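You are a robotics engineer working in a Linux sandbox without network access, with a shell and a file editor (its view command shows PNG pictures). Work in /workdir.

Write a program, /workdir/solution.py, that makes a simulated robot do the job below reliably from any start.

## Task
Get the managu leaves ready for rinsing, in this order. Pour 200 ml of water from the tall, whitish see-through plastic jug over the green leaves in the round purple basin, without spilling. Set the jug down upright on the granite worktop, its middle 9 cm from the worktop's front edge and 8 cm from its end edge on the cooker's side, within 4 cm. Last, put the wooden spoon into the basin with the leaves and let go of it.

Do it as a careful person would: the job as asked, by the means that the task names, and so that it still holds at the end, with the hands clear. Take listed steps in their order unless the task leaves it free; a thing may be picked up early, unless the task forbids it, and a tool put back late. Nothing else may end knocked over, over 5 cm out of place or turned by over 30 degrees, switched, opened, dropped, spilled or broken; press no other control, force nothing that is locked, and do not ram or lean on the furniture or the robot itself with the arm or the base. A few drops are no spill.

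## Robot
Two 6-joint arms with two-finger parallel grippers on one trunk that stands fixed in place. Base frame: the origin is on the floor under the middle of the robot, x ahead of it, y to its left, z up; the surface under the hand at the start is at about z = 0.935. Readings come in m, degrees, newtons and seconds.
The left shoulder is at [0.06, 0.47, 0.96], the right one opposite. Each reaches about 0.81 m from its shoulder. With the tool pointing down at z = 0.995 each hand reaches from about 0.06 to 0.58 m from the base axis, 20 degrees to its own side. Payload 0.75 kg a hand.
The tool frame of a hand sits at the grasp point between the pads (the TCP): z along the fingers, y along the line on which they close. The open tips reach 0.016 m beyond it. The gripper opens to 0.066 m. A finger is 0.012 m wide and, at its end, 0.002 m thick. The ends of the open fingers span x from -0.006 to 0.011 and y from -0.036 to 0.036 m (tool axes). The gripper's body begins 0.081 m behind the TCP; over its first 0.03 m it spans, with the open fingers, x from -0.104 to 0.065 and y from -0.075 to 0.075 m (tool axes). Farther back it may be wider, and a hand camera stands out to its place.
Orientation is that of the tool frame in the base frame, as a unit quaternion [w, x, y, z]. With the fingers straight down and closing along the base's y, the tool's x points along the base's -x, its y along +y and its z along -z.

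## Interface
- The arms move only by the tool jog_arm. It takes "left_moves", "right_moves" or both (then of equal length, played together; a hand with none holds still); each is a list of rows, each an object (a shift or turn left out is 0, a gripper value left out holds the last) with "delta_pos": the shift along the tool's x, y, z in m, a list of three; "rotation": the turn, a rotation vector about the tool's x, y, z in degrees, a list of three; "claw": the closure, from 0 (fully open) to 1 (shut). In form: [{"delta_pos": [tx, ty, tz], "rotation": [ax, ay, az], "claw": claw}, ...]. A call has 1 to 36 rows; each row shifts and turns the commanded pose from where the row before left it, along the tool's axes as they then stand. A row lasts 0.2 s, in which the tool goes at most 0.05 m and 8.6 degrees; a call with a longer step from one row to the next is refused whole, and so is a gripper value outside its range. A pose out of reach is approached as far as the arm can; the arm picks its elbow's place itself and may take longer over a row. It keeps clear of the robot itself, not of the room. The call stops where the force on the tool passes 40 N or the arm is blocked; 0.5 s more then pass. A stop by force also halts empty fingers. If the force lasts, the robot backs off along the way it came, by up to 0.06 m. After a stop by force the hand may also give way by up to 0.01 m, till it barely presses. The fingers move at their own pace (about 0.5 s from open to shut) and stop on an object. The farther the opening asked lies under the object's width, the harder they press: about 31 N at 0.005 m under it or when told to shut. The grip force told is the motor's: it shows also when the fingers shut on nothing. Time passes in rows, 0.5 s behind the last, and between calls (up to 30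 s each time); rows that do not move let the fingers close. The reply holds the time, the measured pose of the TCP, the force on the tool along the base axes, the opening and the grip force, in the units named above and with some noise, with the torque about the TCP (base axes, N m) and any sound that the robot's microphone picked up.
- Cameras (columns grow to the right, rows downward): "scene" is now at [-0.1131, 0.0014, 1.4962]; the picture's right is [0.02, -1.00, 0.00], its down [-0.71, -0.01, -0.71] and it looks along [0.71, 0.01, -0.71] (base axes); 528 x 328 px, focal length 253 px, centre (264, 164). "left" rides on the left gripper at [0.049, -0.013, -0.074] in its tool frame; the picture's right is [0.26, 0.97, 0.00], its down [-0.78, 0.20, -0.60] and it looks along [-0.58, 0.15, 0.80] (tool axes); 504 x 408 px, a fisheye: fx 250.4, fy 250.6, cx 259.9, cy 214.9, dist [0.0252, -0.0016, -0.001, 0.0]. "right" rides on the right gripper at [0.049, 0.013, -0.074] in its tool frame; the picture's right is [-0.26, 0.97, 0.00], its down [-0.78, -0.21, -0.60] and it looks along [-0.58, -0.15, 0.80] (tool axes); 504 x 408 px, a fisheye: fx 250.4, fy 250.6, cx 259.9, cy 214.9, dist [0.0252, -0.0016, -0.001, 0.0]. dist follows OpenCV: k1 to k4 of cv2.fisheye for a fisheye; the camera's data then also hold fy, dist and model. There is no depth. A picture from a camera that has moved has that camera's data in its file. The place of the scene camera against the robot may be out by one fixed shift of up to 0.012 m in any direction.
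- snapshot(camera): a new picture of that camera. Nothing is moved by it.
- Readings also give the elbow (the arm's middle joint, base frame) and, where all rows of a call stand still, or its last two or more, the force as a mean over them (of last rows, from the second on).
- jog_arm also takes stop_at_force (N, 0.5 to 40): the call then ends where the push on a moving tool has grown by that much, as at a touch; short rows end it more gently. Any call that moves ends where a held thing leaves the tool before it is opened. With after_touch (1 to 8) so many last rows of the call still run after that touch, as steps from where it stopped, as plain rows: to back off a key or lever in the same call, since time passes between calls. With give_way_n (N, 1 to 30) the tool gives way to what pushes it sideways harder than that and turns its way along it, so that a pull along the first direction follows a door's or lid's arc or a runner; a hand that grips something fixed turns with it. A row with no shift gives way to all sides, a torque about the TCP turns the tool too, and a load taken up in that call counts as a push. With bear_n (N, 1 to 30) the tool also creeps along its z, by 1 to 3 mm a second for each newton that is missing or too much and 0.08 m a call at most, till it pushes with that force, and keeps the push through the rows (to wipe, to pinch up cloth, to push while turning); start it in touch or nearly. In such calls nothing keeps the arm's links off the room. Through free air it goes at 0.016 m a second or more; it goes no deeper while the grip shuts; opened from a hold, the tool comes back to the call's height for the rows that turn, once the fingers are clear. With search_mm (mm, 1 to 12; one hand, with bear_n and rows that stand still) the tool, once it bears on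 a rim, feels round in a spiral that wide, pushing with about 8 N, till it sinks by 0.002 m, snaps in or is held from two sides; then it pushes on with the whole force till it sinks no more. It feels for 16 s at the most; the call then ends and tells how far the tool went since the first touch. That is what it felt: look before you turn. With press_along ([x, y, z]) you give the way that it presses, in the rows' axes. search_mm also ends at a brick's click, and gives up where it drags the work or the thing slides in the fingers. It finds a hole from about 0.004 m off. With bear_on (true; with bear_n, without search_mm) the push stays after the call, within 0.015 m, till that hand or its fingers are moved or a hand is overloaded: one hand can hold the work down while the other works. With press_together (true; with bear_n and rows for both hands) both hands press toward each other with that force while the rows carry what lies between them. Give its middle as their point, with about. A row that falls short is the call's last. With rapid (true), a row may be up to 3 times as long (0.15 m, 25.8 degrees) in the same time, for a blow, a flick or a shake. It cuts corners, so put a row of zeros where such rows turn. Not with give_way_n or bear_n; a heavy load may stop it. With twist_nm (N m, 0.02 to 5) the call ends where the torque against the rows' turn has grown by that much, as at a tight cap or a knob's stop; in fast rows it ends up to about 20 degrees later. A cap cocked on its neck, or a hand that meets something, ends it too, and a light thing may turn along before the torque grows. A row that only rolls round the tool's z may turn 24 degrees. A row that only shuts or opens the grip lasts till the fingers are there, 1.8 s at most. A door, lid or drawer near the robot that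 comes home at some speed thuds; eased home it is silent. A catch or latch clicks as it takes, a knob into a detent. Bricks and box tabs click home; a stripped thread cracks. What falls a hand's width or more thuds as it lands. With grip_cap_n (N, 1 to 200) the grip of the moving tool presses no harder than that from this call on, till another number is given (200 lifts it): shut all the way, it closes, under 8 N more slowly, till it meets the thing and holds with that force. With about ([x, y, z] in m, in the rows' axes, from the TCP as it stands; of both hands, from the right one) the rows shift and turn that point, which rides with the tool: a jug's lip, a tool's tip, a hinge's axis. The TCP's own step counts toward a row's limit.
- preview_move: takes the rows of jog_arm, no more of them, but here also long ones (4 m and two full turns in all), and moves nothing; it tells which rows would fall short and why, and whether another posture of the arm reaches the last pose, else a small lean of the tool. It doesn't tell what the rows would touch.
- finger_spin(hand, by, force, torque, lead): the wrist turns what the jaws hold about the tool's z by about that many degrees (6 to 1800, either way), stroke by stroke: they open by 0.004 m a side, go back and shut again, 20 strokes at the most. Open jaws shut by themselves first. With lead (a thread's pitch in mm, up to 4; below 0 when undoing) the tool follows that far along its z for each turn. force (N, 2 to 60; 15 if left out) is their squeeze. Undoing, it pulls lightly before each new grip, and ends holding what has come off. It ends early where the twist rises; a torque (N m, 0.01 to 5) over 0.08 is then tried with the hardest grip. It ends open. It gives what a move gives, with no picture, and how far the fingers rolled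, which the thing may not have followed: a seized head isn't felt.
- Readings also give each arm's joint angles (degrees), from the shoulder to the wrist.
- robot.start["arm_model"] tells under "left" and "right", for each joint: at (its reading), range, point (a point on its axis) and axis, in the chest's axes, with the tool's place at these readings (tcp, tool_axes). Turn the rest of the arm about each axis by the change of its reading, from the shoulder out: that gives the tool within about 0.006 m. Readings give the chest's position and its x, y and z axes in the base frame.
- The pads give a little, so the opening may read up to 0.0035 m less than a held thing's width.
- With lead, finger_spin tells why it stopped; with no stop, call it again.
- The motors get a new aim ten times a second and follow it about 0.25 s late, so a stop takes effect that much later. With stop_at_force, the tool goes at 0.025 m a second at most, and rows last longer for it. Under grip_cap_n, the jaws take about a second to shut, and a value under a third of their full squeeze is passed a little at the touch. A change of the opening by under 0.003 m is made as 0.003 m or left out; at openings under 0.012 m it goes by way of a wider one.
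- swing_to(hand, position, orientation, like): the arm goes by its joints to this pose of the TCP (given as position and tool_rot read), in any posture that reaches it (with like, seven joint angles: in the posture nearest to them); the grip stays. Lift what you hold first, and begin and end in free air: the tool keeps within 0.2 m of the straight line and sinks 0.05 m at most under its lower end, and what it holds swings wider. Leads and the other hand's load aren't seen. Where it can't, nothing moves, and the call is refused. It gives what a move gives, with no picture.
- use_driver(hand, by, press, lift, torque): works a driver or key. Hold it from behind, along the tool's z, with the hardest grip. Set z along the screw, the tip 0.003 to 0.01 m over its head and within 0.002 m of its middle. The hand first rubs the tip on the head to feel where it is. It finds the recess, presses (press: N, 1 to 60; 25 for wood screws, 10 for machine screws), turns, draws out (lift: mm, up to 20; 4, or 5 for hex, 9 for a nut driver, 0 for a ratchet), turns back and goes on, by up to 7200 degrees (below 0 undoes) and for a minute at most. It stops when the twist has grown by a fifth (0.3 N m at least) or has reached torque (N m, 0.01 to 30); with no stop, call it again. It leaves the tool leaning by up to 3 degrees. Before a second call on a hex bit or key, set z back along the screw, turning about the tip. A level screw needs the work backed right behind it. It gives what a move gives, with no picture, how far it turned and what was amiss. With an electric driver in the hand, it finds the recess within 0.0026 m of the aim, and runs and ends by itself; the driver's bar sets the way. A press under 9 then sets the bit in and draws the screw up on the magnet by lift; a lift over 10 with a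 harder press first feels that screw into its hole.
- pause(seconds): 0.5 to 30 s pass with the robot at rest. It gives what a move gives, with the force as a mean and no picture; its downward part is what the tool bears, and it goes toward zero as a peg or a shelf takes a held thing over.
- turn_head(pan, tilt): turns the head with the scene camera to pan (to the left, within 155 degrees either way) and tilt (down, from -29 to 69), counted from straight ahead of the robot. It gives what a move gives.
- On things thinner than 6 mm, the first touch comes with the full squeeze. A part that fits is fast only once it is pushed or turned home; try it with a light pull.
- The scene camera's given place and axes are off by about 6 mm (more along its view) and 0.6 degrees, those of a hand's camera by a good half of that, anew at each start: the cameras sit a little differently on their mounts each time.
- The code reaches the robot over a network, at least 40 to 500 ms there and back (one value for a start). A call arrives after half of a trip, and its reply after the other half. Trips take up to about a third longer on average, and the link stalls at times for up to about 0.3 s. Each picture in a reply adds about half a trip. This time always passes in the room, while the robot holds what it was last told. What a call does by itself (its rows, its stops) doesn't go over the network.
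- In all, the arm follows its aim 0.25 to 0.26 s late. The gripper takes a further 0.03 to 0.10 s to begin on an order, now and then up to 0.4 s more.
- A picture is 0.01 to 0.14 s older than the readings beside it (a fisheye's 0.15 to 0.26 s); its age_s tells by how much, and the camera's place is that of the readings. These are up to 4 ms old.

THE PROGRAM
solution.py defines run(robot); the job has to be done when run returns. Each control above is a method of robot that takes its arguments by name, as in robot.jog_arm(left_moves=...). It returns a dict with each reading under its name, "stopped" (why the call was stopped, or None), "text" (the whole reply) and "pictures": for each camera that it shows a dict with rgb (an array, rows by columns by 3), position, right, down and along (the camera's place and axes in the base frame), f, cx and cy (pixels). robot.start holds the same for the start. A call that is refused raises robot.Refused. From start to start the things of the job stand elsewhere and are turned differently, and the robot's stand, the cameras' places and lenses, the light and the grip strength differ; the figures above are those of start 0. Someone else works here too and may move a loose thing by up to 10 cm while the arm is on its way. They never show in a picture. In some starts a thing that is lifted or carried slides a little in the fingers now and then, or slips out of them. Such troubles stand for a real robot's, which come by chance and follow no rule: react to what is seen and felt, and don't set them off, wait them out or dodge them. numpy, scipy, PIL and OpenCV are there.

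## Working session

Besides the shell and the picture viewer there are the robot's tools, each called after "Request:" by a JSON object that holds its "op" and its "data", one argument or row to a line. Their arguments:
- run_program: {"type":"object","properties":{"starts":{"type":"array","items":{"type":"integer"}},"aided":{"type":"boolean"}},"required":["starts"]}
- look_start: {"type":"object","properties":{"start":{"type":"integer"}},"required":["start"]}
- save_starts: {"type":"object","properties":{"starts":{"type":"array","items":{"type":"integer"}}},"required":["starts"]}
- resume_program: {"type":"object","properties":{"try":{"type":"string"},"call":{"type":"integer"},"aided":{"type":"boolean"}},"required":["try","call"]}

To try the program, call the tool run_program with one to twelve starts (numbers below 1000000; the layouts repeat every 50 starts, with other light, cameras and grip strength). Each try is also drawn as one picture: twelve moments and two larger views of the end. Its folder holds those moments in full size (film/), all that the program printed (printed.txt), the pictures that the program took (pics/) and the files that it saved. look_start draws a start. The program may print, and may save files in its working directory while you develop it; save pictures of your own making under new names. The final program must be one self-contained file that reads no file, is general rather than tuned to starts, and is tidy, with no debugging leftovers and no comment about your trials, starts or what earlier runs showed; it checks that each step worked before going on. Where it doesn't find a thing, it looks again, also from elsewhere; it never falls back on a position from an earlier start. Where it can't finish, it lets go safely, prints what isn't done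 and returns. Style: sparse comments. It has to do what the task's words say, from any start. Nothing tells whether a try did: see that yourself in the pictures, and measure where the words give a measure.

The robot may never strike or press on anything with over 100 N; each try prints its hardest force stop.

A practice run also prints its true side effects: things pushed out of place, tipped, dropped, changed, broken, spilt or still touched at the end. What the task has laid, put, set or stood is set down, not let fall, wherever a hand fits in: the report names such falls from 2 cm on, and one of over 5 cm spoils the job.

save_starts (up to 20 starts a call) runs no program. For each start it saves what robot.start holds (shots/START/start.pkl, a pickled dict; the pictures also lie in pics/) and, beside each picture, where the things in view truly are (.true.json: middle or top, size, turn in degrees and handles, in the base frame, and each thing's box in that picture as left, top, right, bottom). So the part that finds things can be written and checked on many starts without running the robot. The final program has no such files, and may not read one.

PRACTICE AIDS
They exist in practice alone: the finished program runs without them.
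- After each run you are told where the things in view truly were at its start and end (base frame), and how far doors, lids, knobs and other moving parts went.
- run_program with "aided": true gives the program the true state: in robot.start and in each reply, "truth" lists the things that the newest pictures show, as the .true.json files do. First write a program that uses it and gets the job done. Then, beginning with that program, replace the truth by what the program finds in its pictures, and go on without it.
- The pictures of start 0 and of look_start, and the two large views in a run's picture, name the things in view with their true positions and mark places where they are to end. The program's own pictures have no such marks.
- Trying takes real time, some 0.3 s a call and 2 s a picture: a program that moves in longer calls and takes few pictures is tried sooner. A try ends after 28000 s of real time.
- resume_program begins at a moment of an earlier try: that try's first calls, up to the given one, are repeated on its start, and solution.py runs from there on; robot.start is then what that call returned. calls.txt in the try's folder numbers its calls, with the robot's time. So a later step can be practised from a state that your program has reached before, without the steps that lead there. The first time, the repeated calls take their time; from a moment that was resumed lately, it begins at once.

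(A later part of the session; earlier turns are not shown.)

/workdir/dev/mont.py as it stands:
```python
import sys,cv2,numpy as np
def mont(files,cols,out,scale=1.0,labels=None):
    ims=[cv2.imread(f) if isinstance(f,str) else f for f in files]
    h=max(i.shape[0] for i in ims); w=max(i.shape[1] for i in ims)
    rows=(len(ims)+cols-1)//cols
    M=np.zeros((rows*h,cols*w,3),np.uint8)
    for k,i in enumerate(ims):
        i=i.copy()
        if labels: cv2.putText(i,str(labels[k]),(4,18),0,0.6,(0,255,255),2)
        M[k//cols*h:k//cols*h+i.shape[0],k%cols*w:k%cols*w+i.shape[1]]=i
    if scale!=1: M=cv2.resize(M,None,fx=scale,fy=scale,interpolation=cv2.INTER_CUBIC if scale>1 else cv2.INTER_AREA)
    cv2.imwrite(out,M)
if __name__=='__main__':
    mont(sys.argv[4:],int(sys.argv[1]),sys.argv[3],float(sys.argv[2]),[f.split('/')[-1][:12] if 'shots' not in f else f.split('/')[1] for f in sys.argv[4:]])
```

View /workdir/dev/m1.png

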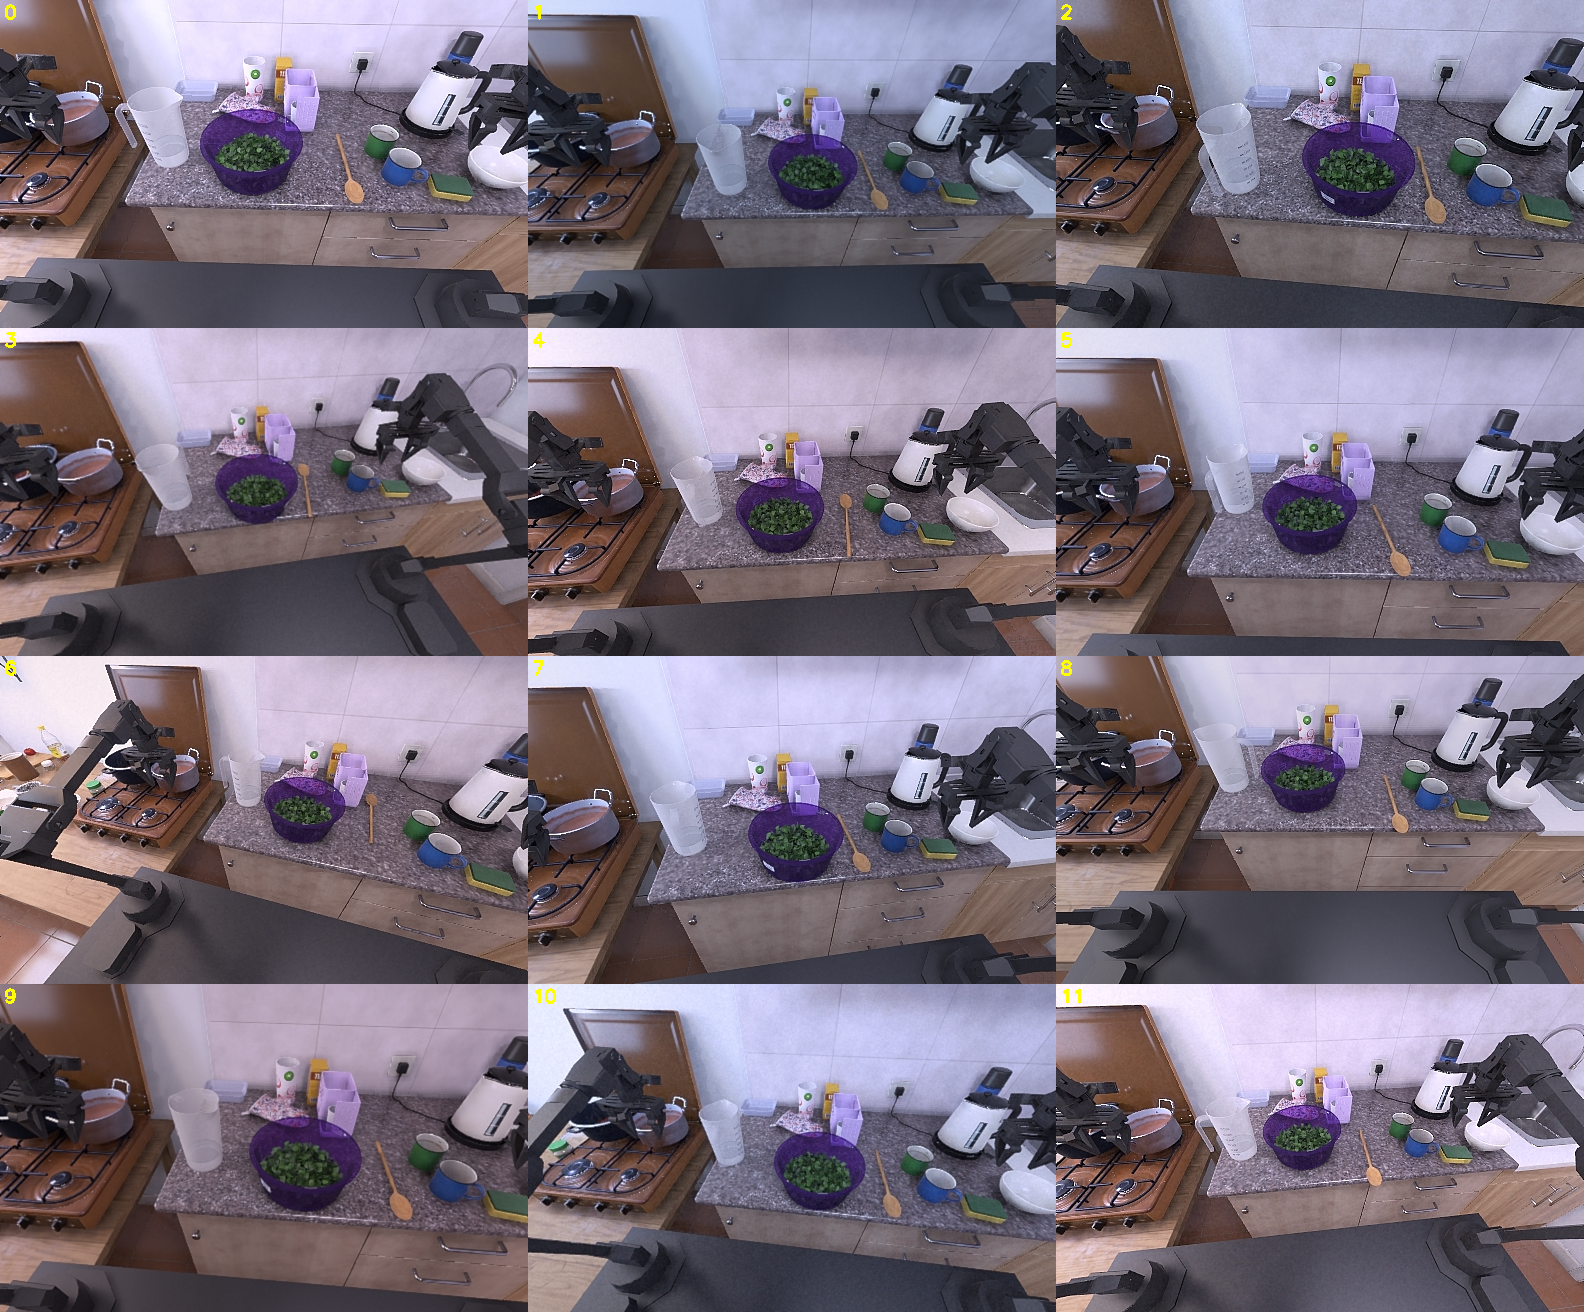

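View /workdir/dev/a.png

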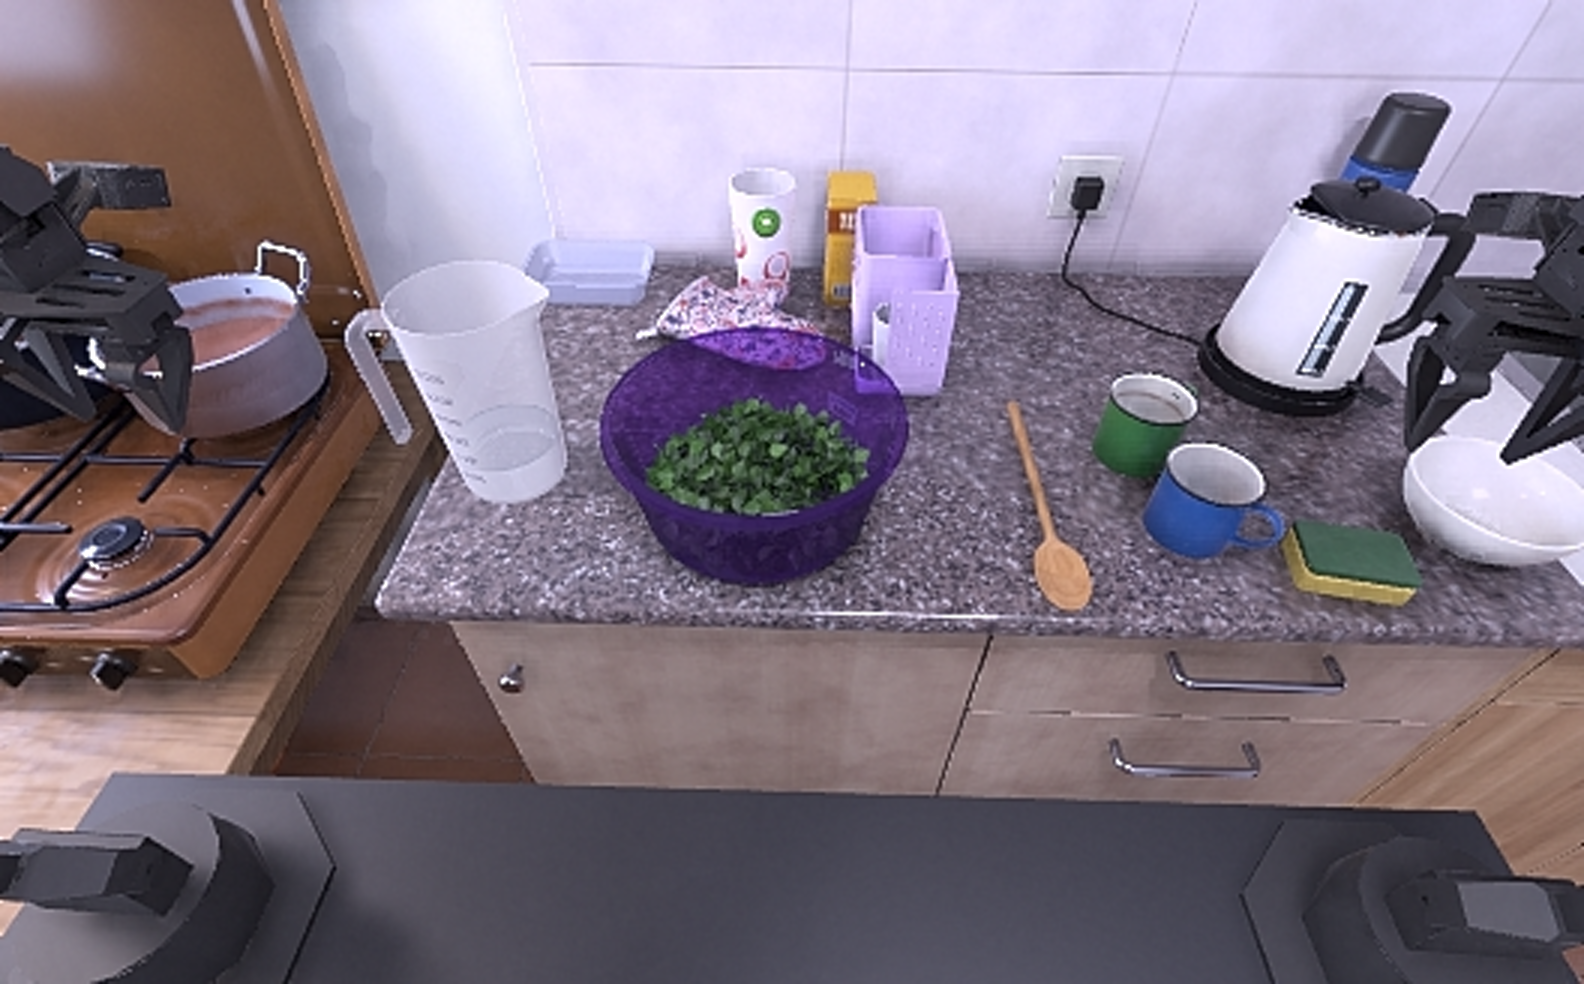

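```bash
cd /workdir; cat > dev/lib0.py <<'E'
import numpy as np, cv2, pickle, time
from scipy.spatial.transform import Rotation as Rot
np.set_printoptions(precision=4,suppress=True,linewidth=160)
def unit(v):
    v=np.asarray(v,float); return v/np.linalg.norm(v)
def rot(v): return Rot.from_rotvec(np.asarray(v,float),degrees=True).as_matrix()
def rotvec(R): return Rot.from_matrix(R).as_rotvec(degrees=True)
def Rz(a): return rot([0,0,a])
def Ry(a): return rot([0,a,0])
def Rx(a): return rot([a,0,0])
def qR(q): return Rot.from_quat([q[1],q[2],q[3],q[0]]).as_matrix()
def Rq(R):
    q=Rot.from_matrix(R).as_quat(); return [float(q[3]),float(q[0]),float(q[1]),float(q[2])]
def frame(z,x):
    z=unit(z); x=np.asarray(x,float); x=unit(x-z*(x@z)); return np.column_stack([x,np.cross(z,x),z])
LO=np.array([-175,-104,2,-175,-105,-175.]); HI=np.array([175,70,178,175,126,175.])
def ik(side,p,R):
    s=-1 if side=='left' else 1
    S=np.array([0.06,-0.47*s,0.96]); w=np.asarray(p)-0.1997*R[:,2]-S
    L1=np.hypot(.3,.0596); L2=.3; off=np.degrees(np.arctan2(.0596,.3))
    d=np.linalg.norm(w)
    if d>L1+L2-1e-3: return []
    a1=np.degrees(np.arctan2(w[1],w[0])); r=np.hypot(w[0],w[1])
    e=np.degrees(np.arccos((d*d-L1*L1-L2*L2)/(2*L1*L2)))
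    b=np.degrees(np.arccos((d*d+L1*L1-L2*L2)/(2*L1*d)))
    u=np.degrees(np.arctan2(r,w[2]))-b
    q2=u-off; q4=u+e-q2
    M=(Rz(a1)@Ry(q2+q4)).T@R
    out=[]
    for sg in (1,-1):
        q6=sg*np.degrees(np.arccos(np.clip(M[2,2],-1,1)))
        q5=np.degrees(np.arctan2(sg*M[1,2],sg*M[0,2])); q7=np.degrees(np.arctan2(sg*M[2,1],-sg*M[2,0]))
        q=np.array([s*a1,q2,q4,s*q5,q6,s*q7])
        if (q>=LO).all() and (q<=HI).all(): out.append(q)
    return out
CAM={'left':(np.array([0.049,-0.013,-0.074]),frame([-0.58,0.15,0.80],[0.26,0.97,0])),
     'right':(np.array([0.049,0.013,-0.074]),frame([-0.58,-0.15,0.80],[-0.26,0.97,0]))}
class Arm:
    def __init__(s,robot,side):
        s.r=robot; s.side=side; s.take(robot.start); s.p=s.mp.copy(); s.R=s.mR.copy()
    def take(s,d):
        s.d=d; s.mp=np.array(d[s.side+'_position']); s.mR=qR(d[s.side+'_tool_rot'])
        s.q=np.array(d[s.side+'_joint angles'])[[0,1,3,4,5,6]]
    def rows(s,poses,step=0.03,turn=6.,claw=None):
        rows=[]; p,R=s.p,s.R
        for p1,R1 in poses:
            v=rotvec(R.T@R1); n=max(1,int(np.ceil(max(np.linalg.norm(p1-p)/step,np.linalg.norm(v)/turn))))
            dp=(p1-p)/n
            for i in range(n):
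                rows.append({'delta_pos':[float(x) for x in R.T@dp],'rotation':[float(x) for x in v/n]})
                if claw is not None: rows[-1]['claw']=claw
                p=p+dp; R=R@rot(v/n)
        return rows,p,R
    def go(s,poses,step=0.03,turn=6.,claw=None,rest=0,**kw):
        rows,p,R=s.rows([(np.array(a,float),b) for a,b in poses],step,turn,claw)
        rows+=[{}]*rest
        for i in range(0,len(rows),36):
            d=s.r.jog_arm(**{s.side+'_moves':rows[i:i+36]},**kw); s.take(d)
            if d['stopped']:
                print('STOP',d['stopped']); s.p,s.R=s.mp.copy(),s.mR.copy(); return d
        s.p,s.R=p,R
        return d
    def grip(s,c,n=1,**kw):
        d=s.r.jog_arm(**{s.side+'_moves':[{'claw':c}]*n},**kw); s.take(d); return d
    def show(s,tag=''):
        d=s.d
        print(tag,'t',d['clock'],'cmd',s.p,'err mm',(s.mp-s.p)*1000,'deg',rotvec(s.mR@s.R.T).round(1),'q',s.q,'F',d[s.side+'_ft_force'],d[s.side+'_ft_torque'],'open',d[s.side+'_opening'],d[s.side+'_grasp_force'])
def thing(d,name):
    for t in d.get('truth',[]):
        if t['name']==name: return t
def look_pose(side,eye,target,up=(0,0,1)):
    z=unit(np.array(target)-np.array(eye)); x=unit(np.cross(z,up)); C=frame(z,x)
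    R=C@CAM[side][1].T
    return np.array(eye)-R@CAM[side][0],R
E
cat > dev/e1.py <<'E'
def run(robot):
    print(type(robot.start['truth']), robot.start['truth'])
    L=Arm(robot,'left'); Rr=Arm(robot,'right')
    print(ik('left',L.mp,L.mR),ik('right',Rr.mp,Rr.mR))
    J=np.array(thing(robot.start,'plastic jug')['centre'])
    log=[]
    def snap(c):
        d=robot.snapshot(camera=c); log.append(d); return d
    d=L.go([([0.28,0.47,1.25],L.R)]); L.show(); print(d['text']); print(d.keys(), d['pictures'].keys())
    d=snap('left'); print(d['text']); print(d.keys())
    # tool horizontal, camera on top
    R=frame([1,-0.6,-0.15],[0,0,1]); print(ik('left',[0.3,0.42,1.2],R))
    for eye,tg in [([0.25,0.33,1.22],[0.47,0.30,1.0])]:
        p,R=look_pose('left',eye,tg,up=(0,0,-1)); print(p,R,ik('left',p,R))
        p,R=look_pose('left',eye,tg); print(p,R,ik('left',p,R))
    for p,z in [([0.33,0.40,1.25],[0.5,-0.3,-1]),([0.33,0.36,1.22],[1,-0.3,-0.6]),([0.33,0.34,1.15],[1,-0.2,-0.0])]:
        R=frame(z,[-1,0,-1]); print(ik('left',p,R))
        L.go([(p,R)]); L.show(); snap('left'); snap('scene')
    pickle.dump(log,open('log.pkl','wb'))
E
cat dev/lib0.py dev/e1.py > solution.py
```

```text
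(no output)
```

Request:
{"op": "run_program", "data": {
  "starts": [0],
  "aided": true
}}

```text
start 0: the program ran to its end; ended at 8 s after 11 calls; force stops 0; side effects: none; picture: runs/003_start0/film.png
truly, at the start (base frame, m): plastic jug middle [0.469, 0.314, 1.041], turned -86.0 degrees; purple basin middle [0.44, 0.039, 0.993], turned 88.0 degrees; granite worktop top [0.61, -0.18, 0.935], turned -180.0 degrees; wooden spoon middle [0.45, -0.25, 0.943], turned 180.0 degrees; sponge middle [0.36, -0.52, 0.951]; enamel mug middle [0.4, -0.4, 0.975], turned -140.0 degrees; cereal bowl middle [0.41, -0.66, 0.969], turned -180.0 degrees; enamel mug middle [0.53, -0.38, 0.975], turned -60.0 degrees; kettle switch middle [0.583, -0.647, 0.973], turned to 0.0 degrees (shut 0.0, open 14.0); kettle lid middle [0.681, -0.595, 1.15], turned to -0.0 degrees (shut 0.0, open 82.0); kettle middle [0.68, -0.623, 1.049], turned -90.0 degrees
truly, at the end (base frame, m): plastic jug middle [0.469, 0.314, 1.041], turned -86.0 degrees; purple basin middle [0.44, 0.039, 0.993], turned 88.0 degrees; granite worktop top [0.61, -0.18, 0.935], turned -180.0 degrees; wooden spoon middle [0.45, -0.25, 0.943], turned 180.0 degrees; sponge middle [0.36, -0.52, 0.951]; enamel mug middle [0.4, -0.4, 0.975], turned -140.0 degrees; cereal bowl middle [0.41, -0.66, 0.969], turned -180.0 degrees; enamel mug middle [0.53, -0.38, 0.975], turned -60.0 degrees; kettle switch middle [0.583, -0.647, 0.973], turned to 0.0 degrees (shut 0.0, open 14.0); kettle lid middle [0.681, -0.595, 1.15], turned to -0.0 degrees (shut 0.0, open 82.0); kettle middle [0.68, -0.623, 1.049], turned -90.0 degrees
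truly, parts that move: kettle switch turns from 0 (shut) to 14 (open) degrees: 0 at the start, 0 to 0 on the way, 0 at the end; kettle lid turns from 0 (shut) to 82 (open) degrees: -0 at the start, -0 to -0 on the way, -0 at the end
0.4702, 1.1582]
right_tool_rot: [-0.003, -0.001, 1.0, -0.001]
right_ft_force: [-0.3, -0.5, -0.5]
right_ft_torque: [0.03, -0.3, 0.03]
right_opening: 0.0659
right_grasp_force: 0.1
right_joint angles: [0.0, -19.3, 0.0, 90.8, -0.1, 108.9, -0.1]
right_elbow: [0.017, -0.47, 1.2632]
left joints allow a turn about the tool's z of: [170.0, -170.0]
chest position: [0.0001, -0.0001, 0.9599]
chest axes: [[1.0, 0.0, 0.0], [0.0, 1.0, 0.0], [0.0, 0.0, 1.0]]
head pan, tilt: [0.9, 45.1]
dict_keys(['stopped', 'text', 'clock', 'left_position', 'left_tool_rot', 'left_ft_force', 'left_ft_torque', 'left_opening', 'left_grasp_force', 'left_joint angles', 'left_elbow', 'left hand out of reach, approached as far as the arm can', 'right_position', 'right_tool_rot', 'right_ft_force', 'right_ft_torque', 'right_opening', 'right_grasp_force', 'right_joint angles', 'right_elbow', "left joints allow a turn about the tool's z of", 'chest position', 'chest axes', 'head pan, tilt', 'truth', 'pictures']) dict_keys([])
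taken
dict_keys(['stopped', 'text', 'taken', 'truth', 'pictures'])
[array([-36.4954, -54.5098, 136.3115,  78.854 ,  69.0144, 101.7315]), array([ -36.4954,  -54.5098,  136.3115, -101.146 ,  -69.0144,  -78.2685])]
[0.3105 0.3221 1.1542] [[-0.9131  0.3808  0.1459]
 [ 0.3827  0.9237 -0.0156]
 [-0.1408  0.0416 -0.9892]] [array([ 33.1882, -15.491 ,  88.6817,  -3.881 ,  99.2618,   9.7397])]
[0.3157 0.3207 1.1596] [[ 0.0962 -0.1695  0.9808]
 [-0.2713 -0.9525 -0.138 ]
 [ 0.9577 -0.2528 -0.1376]] [array([  63.8414,  -43.3648,  139.4764,  -84.5914,   55.405 , -102.798 ]), array([ 63.8414, -43.3648, 139.4764,  95.4086, -55.405 ,  77.202 ])]
[array([  5.6709, -23.8072,  80.6723,  12.4803,  95.2114,   1.4069])]
 t 3.5 cmd [0.33 0.4  1.25] err mm [ 5.6  1.2 -9.8] deg [0.4 0.9 0.2] q [  5.5 -23.3  82.   12.2  94.3   1. ] F [9.8, 0.4, 13.2] [0.15, 0.35, 0.01] open 0.0659 0.0
[array([ 30.0461, -43.3071, 113.7713, -14.9099,  51.0665,  28.3068]), array([  30.0461,  -43.3071,  113.7713,  165.0901,  -51.0665, -151.6932])]
 t 5.8 cmd [0.33 0.36 1.22] err mm [  3.2  -1.4 -11.1] deg [0.3 0.2 0.3] q [ 30.4 -43.1 115.7 -16.1  49.6  29.5] F [7.4, -3.0, 9.8] [0.07, 0.36, 0.08] open 0.0659 0.0
[array([  50.7643,  -46.5349,  148.    , -103.578 ,   40.8238,  118.797 ]), array([ 50.7643, -46.5349, 148.    ,  76.422 , -40.8238, -61.203 ])]
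 t 8.0 cmd [0.33 0.34 1.15] err mm [ 1.3  1.2 -2. ] deg [-0.9 -0.5  0. ] q [  50.   -46.2  148.8 -106.    40.7  122.1] F [0.9, 4.4, 6.2] [-0.06, 0.22, -0.29] open 0.0659 0.0
```

```bash
cd /workdir; ls -R runs/003_start0; cut -c1-600 runs/003_start0/printed.txt | head -24; cat runs/003_start0/calls.txt | cut -c1-200; python3 dev/mont.py 3 1 dev/m1.png runs/003_start0/pics/*left.png runs/003_start0/pics/*scene.png
```

```text
runs/003_start0:
calls.txt
film
film.png
log.pkl
pics
printed.txt
solution.py

runs/003_start0/film:
00_0s.png
01_0s.png
02_4s.png
03_4s.png
04_4s.png
05_6s.png
06_6s.png
07_8s.png
08_8s.png
09_8s.png
10_8s.png
11_8s.png

runs/003_start0/pics:
000_left.json
000_left.png
000_right.json
000_right.png
000_scene.json
000_scene.png
002_left.json
002_left.png
004_left.json
004_left.png
005_scene.json
005_scene.png
007_left.json
007_left.png
008_scene.json
008_scene.png
010_left.json
010_left.png
011_scene.json
011_scene.png
<class 'list'> [{'name': 'plastic jug', 'centre': [0.469, 0.314, 1.041], 'size': [0.192, 0.124, 0.212], 'yaw': -86.0, 'tilt': 0, 'foot_top_z': [0.935, 1.147]}, {'name': 'purple basin', 'centre': [0.44, 0.039, 0.993], 'size': [0.266, 0.262, 0.116], 'yaw': 88.0, 'tilt': 0, 'foot_top_z': [0.935, 1.051]}, {'name': 'granite worktop', 'top': [0.61, -0.18, 0.935], 'size': [0.58, 1.08], 'yaw': -180.0}, {'name': 'wooden spoon', 'centre': [0.45, -0.25, 0.943], 'size': [0.299, 0.048, 0.016], 'yaw': 180.0, 'tilt': 0, 'foot_top_z': [0.935, 0.951], 'handles': [[0.509, -0.25, 0.941]]}, {'name': 'sponge', 'ce
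[array([  0.1662, -19.3786,  90.7722,  -0.1205, 108.7214,   0.2422])] [array([  0.0476, -19.3434,  90.8639,  -0.1211, 108.8232,  -0.1057])]
 t 1.4 cmd [0.28 0.47 1.25] err mm [ 0.4  0.6 -9.4] deg [-0.1 -0.3 -0. ] q [ -0.1 -15.7  69.9   0.  125.6   0. ] F [-8.0, -2.4, -15.1] [-0.01, -0.37, 0.01] open 0.0659 0.1
clock: 1.4
left_position: [0.2804, 0.4706, 1.2406]
left_tool_rot: [0.002, -0.001, 1.0, 0.0]
left_ft_force: [-8.0, -2.4, -15.1]
left_ft_torque: [-0.01, -0.37, 0.01]
left_opening: 0.0659
left_grasp_force: 0.1
left_joint angles: [-0.1, -15.7, 0.0, 69.9, 0.0, 125.6, 0.0]
left_elbow: [0.0358, 0.47, 1.265]
left hand out of reach, approached as far as the arm can: row 4 (row 4: joint 5 at its end (1 is at the shoulder); short by 0.009 m and 0.0 degrees)
right_position: [0.3002, -0.4702, 1.1582]
right_tool_rot: [-0.003, -0.001, 1.0, -0.001]
right_ft_force: [-0.3, -0.5, -0.5]
right_ft_torque: [0.03, -0.3, 0.03]
right_opening: 0.0659
right_grasp_force: 0.1
right_joint angles: [0.0, -19.3, 0.0, 90.8, -0.1, 108.9, -0.1]
right_elbow: [0.017, -0.47, 1.2632]
left joints allow a turn about the tool's z of: [170.0, -170.0]
chest position: [0.0001, -0.0001, 0.9599]
chest axes: [[1.0, 0.0, 0.0], [0.0, 1.0, 0.0], [0.0, 0.0, 1.0]]
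1 1.4 s jog_arm
2 1.5 s snapshot
3 3.5 s jog_arm
4 3.6 s snapshot
5 3.8 s snapshot
6 5.8 s jog_arm
7 6.0 s snapshot
8 6.1 s snapshot
9 8.0 s jog_arm
10 8.1 s snapshot
11 8.3 s snapshot
```

View /workdir/dev/m1.png

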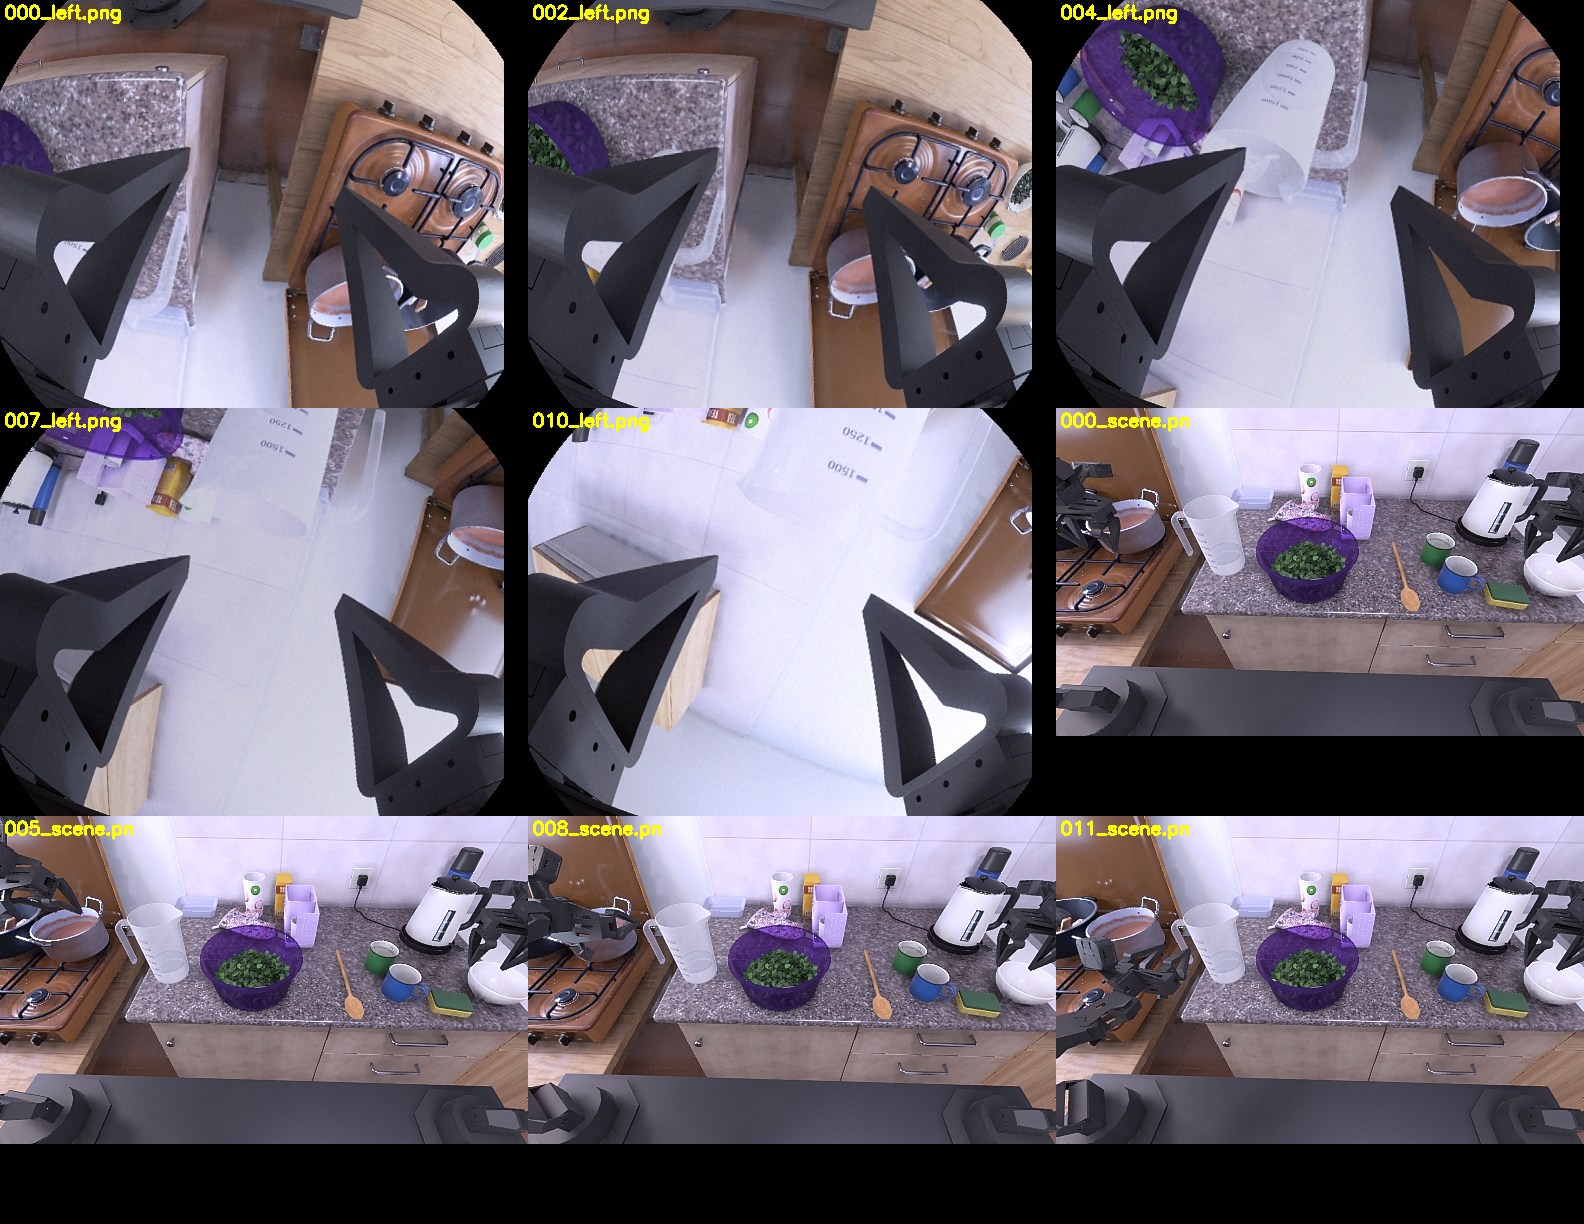

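```bash
cd /workdir; python3 -c "
import cv2,numpy as np,sys
sys.path.insert(0,'dev')
from mont import mont
a=cv2.imread('runs/003_start0/pics/004_left.png')[20:230,130:340]
b=cv2.imread('runs/003_start0/pics/011_scene.png')[75:180,100:205]
mont([cv2.resize(a,None,fx=3.5,fy=3.5,interpolation=cv2.INTER_CUBIC),cv2.resize(b,None,fx=7,fy=7,interpolation=cv2.INTER_CUBIC)],2,'dev/a.png')"
```

```text
(no output)
```

View /workdir/dev/a.png

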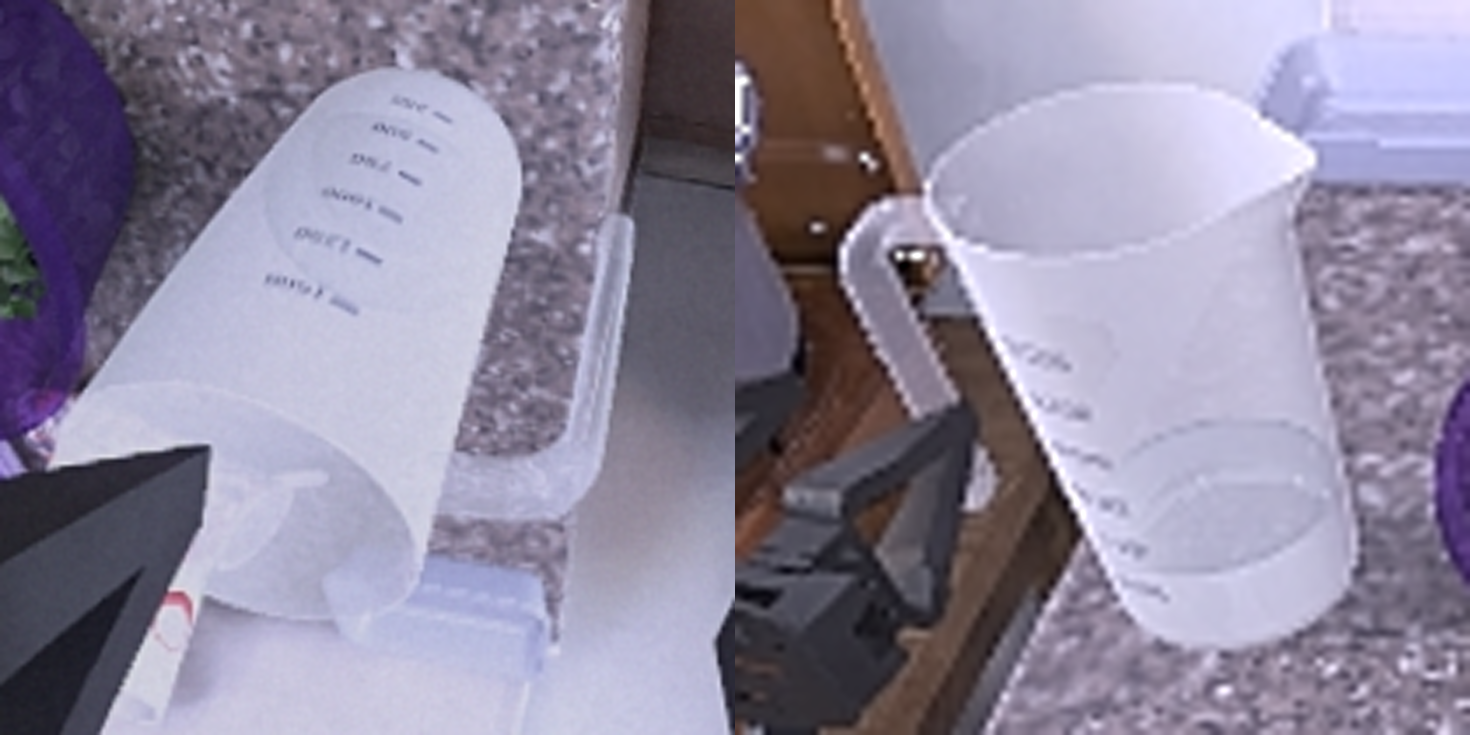

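View /workdir/runs/003_start0/film.png

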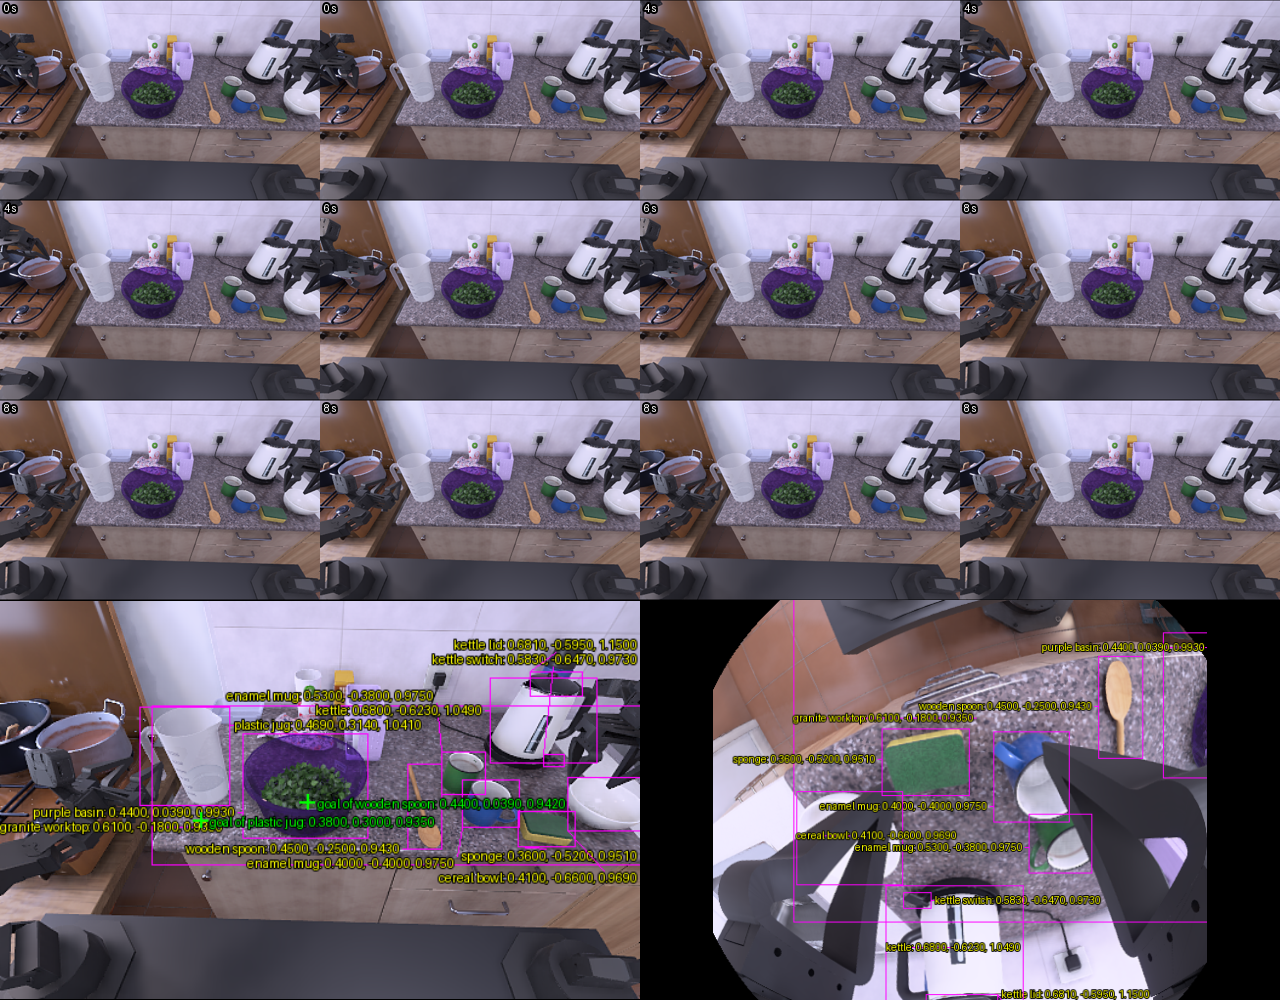

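```bash
cd /workdir; cat >> dev/lib0.py <<'E'
def view_pose(side,eye,target,roll=0,off=0):
    z=unit(np.array(target)-np.array(eye)); x=unit(np.cross(z,[0,0,-1.])); C=frame(z,x)@Rz(roll)@Rx(-off)
    R=C@CAM[side][1].T
    return np.array(eye)-R@CAM[side][0],R
E
cat > dev/e2.py <<'E'
def run(robot):
    L=Arm(robot,'left'); Rr=Arm(robot,'right')
    log=[]
    def snap(c):
        d=robot.snapshot(camera=c); log.append((L.d,d)); return d
    V=[([0.26,0.36,1.16],[0.47,0.31,1.04]),([0.22,0.31,1.08],[0.47,0.31,1.04]),([0.22,0.31,1.02],[0.47,0.31,1.02]),([0.24,0.42,1.12],[0.47,0.31,1.04]),([0.32,0.50,1.16],[0.47,0.31,1.04]),([0.40,0.52,1.22],[0.47,0.33,1.07]),([0.40,0.40,1.32],[0.47,0.33,1.07]),([0.42,0.31,1.30],[0.47,0.295,0.95]),([0.45,0.30,1.28],[0.47,0.295,0.95])]
    for eye,tg in V:
        for off in (0,10,20,30,40,-10,-20):
            p,R=view_pose('left',eye,tg,0,off)
            q=ik('left',p,R)
            if q: break
        print(off,p,R[:,2],q)
        if not q: continue
        L.go([(p,R)],rest=2); L.show(); snap('left')
    pickle.dump(log,open('log.pkl','wb'))
E
cat dev/lib0.py dev/e2.py > solution.py; cat > dev/t.py <<'E'
exec(open('dev/lib0.py').read())
V=[([0.26,0.36,1.16],[0.47,0.31,1.04]),([0.22,0.31,1.08],[0.47,0.31,1.04]),([0.22,0.31,1.02],[0.47,0.31,1.02]),([0.24,0.42,1.12],[0.47,0.31,1.04]),([0.32,0.50,1.16],[0.47,0.31,1.04]),([0.40,0.52,1.22],[0.47,0.33,1.07]),([0.40,0.40,1.32],[0.47,0.33,1.07]),([0.42,0.31,1.30],[0.47,0.295,0.95]),([0.45,0.30,1.28],[0.47,0.295,0.95])]
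for eye,tg in V:
        for off in (0,10,20,30,40,-10,-20):
            p,R=view_pose('left',eye,tg,0,off)
            q=ik('left',p,R)
            if q: break
        print(off,p,R[:,2],q)
E
python3 dev/t.py
```

```text
0 [0.3345 0.3426 1.1132] [ 0.3983 -0.0905 -0.9128] [array([ 29.2792, -25.2337, 107.8293,  -6.9123,  74.2923,   1.6262])]
0 [0.3079 0.3103 1.0621] [ 0.6957  0.0042 -0.7183] [array([ 55.8263, -30.913 , 129.0458, -41.3666,  60.9875,  55.0429]), array([  55.8263,  -30.913 ,  129.0458,  138.6334,  -60.9875, -124.9571])]
0 [0.3096 0.3103 1.0162] [ 0.8004  0.0042 -0.5994] [array([ 60.7808, -28.9362, 141.5719, -60.016 ,  53.9901,  77.8695]), array([  60.7808,  -28.9362,  141.5719,  119.984 ,  -53.9901, -102.1305])]
0 [0.3163 0.3839 1.0896] [ 0.5289 -0.2483 -0.8115] [array([ 13.6252, -39.3637, 125.1793,   7.8063,  59.2182, -28.5656]), array([  13.6252,  -39.3637,  125.1793, -172.1937,  -59.2182,  151.4344])]
0 [0.369  0.4385 1.1168] [ 0.2827 -0.3513 -0.8925] [array([ -8.7054, -19.2809, 103.1192,  23.1639,  82.5764, -75.4416]), array([  -8.7054,  -19.2809,  103.1192, -156.8361,  -82.5764,  104.5584])]
0 [0.4244 0.4547 1.1636] [ 0.103  -0.2673 -0.9581] [array([ -6.3107,   0.3682,  71.1015,  16.557 , 103.6096, -86.2569]), array([  -6.3107,    0.3682,   71.1015, -163.443 , -103.6096,   93.7431])]
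40 [0.4547 0.3458 1.2741] [ 0.2993 -0.2933 -0.9079] [array([ 11.0901,  16.5776,  24.8758,  14.9322, 116.6606, -39.3676])]
-20 [0.3994 0.3165 1.2129] [-0.7144  0.2187 -0.6646] []
-20 [0.422  0.3074 1.1951] [-0.7763  0.1984 -0.5983] []
```

Request:
{"op": "run_program", "data": {
  "starts": [0],
  "aided": true
}}

```text
start 0: the program ran to its end; ended at 15 s after 14 calls; force stops 0; side effects: none; picture: runs/004_start0/film.png
truly, at the start (base frame, m): plastic jug middle [0.469, 0.314, 1.041], turned -86.0 degrees; purple basin middle [0.44, 0.039, 0.993], turned 88.0 degrees; granite worktop top [0.61, -0.18, 0.935], turned -180.0 degrees; wooden spoon middle [0.45, -0.25, 0.943], turned 180.0 degrees; sponge middle [0.36, -0.52, 0.951]; enamel mug middle [0.4, -0.4, 0.975], turned -140.0 degrees; cereal bowl middle [0.41, -0.66, 0.969], turned -180.0 degrees; enamel mug middle [0.53, -0.38, 0.975], turned -60.0 degrees; kettle switch middle [0.583, -0.647, 0.973], turned to 0.0 degrees (shut 0.0, open 14.0); kettle lid middle [0.681, -0.595, 1.15], turned to -0.0 degrees (shut 0.0, open 82.0); kettle middle [0.68, -0.623, 1.049], turned -90.0 degrees
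truly, at the end (base frame, m): plastic jug middle [0.469, 0.314, 1.041], turned -86.0 degrees; purple basin middle [0.44, 0.039, 0.993], turned 88.0 degrees; granite worktop top [0.61, -0.18, 0.935], turned -180.0 degrees; wooden spoon middle [0.45, -0.25, 0.943], turned 180.0 degrees; sponge middle [0.36, -0.52, 0.951]; enamel mug middle [0.4, -0.4, 0.975], turned -140.0 degrees; cereal bowl middle [0.41, -0.66, 0.969], turned -180.0 degrees; enamel mug middle [0.53, -0.38, 0.975], turned -60.0 degrees; kettle switch middle [0.583, -0.647, 0.973], turned to 0.0 degrees (shut 0.0, open 14.0); kettle lid middle [0.681, -0.595, 1.15], turned to -0.0 degrees (shut 0.0, open 82.0); kettle middle [0.68, -0.623, 1.049], turned -90.0 degrees
truly, parts that move: kettle switch turns from 0 (shut) to 14 (open) degrees: 0 at the start, 0 to 0 on the way, 0 at the end; kettle lid turns from 0 (shut) to 82 (open) degrees: -0 at the start, -0 to -0 on the way, -0 at the end
])]
 t 2.4 cmd [0.3345 0.3426 1.1132] err mm [ 2.5052 -1.0165 -3.8562] deg [0.5 0.7 0.1] q [ 29.4 -24.2 107.6  -7.1  74.5   1.7] F [11.6, -5.2, 7.6] [0.08, 0.37, 0.01] open 0.0659 0.0
0 [0.3079 0.3103 1.0621] [ 0.6957  0.0042 -0.7183] [array([ 55.8263, -30.913 , 129.0458, -41.3666,  60.9875,  55.0429]), array([  55.8263,  -30.913 ,  129.0458,  138.6334,  -60.9875, -124.9571])]
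 t 4.6 cmd [0.3079 0.3103 1.0621] err mm [ 1.5029  0.1562 -2.0119] deg [ 0.9  0.4 -0. ] q [ 55.6 -30.2 128.8 -41.2  61.3  54.4] F [6.3, -8.0, 5.0] [0.24, 0.27, 0.22] open 0.0659 0.0
0 [0.3096 0.3103 1.0162] [ 0.8004  0.0042 -0.5994] [array([ 60.7808, -28.9362, 141.5719, -60.016 ,  53.9901,  77.8695]), array([  60.7808,  -28.9362,  141.5719,  119.984 ,  -53.9901, -102.1305])]
 t 6.2 cmd [0.3096 0.3103 1.0162] err mm [0.9807 1.7562 3.7765] deg [-0.2 -0.6  0.2] q [ 60.5 -29.6 141.5 -60.2  54.1  77.5] F [0.7, 0.8, 6.8] [0.21, 0.11, 0.32] open 0.0659 0.0
0 [0.3163 0.3839 1.0896] [ 0.5289 -0.2483 -0.8115] [array([ 13.6252, -39.3637, 125.1793,   7.8063,  59.2182, -28.5656]), array([  13.6252,  -39.3637,  125.1793, -172.1937,  -59.2182,  151.4344])]
 t 8.6 cmd [0.3163 0.3839 1.0896] err mm [-1.8684  1.4951  0.0346] deg [ 0.1 -0.2 -0.1] q [ 13.4 -39.9 125.5   7.8  59.3 -28.9] F [-8.1, -0.7, -9.2] [0.01, -0.37, 0.11] open 0.0659 0.1
0 [0.369  0.4385 1.1168] [ 0.2827 -0.3513 -0.8925] [array([ -8.7054, -19.2809, 103.1192,  23.1639,  82.5764, -75.4416]), array([  -8.7054,  -19.2809,  103.1192, -156.8361,  -82.5764,  104.5584])]
 t 10.7 cmd [0.369  0.4385 1.1168] err mm [-1.9849  0.4927 -0.5129] deg [-0.   0.1 -0.1] q [ -8.9 -19.7 103.5  23.2  82.6 -75.7] F [-9.7, -3.6, -9.0] [0.16, -0.3, 0.2] open 0.0659 0.1
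0 [0.4244 0.4547 1.1636] [ 0.103  -0.2673 -0.9581] [array([ -6.3107,   0.3682,  71.1015,  16.557 , 103.6096, -86.2569]), array([  -6.3107,    0.3682,   71.1015, -163.443 , -103.6096,   93.7431])]
 t 12.7 cmd [0.4244 0.4547 1.1636] err mm [-2.1405  1.044   0.0811] deg [-0.1 -0.2  0.4] q [ -6.6  -0.2  71.8  16.6 103.3 -86.3] F [-15.5, -2.0, -12.5] [-0.03, -0.36, 0.11] open 0.0659 0.0
40 [0.4547 0.3458 1.2741] [ 0.2993 -0.2933 -0.9079] [array([ 11.0901,  16.5776,  24.8758,  14.9322, 116.6606, -39.3676])]
 t 15.1 cmd [0.4547 0.3458 1.2741] err mm [-2.9181  0.6319  5.2437] deg [-0.1 -0.8 -0.1] q [ 11.1  16.7  23.4  15.  117.3 -39.4] F [0.5, 0.8, 4.5] [-0.2, -0.35, -0.05] open 0.0659 0.0
-20 [0.3994 0.3165 1.2129] [-0.7144  0.2187 -0.6646] []
-20 [0.422  0.3074 1.1951] [-0.7763  0.1984 -0.5983] []
```

```bash
cd /workdir; python3 dev/mont.py 3 1 dev/m1.png $(ls runs/004_start0/pics/*left.png | tail -6)
```

```text
(no output)
```

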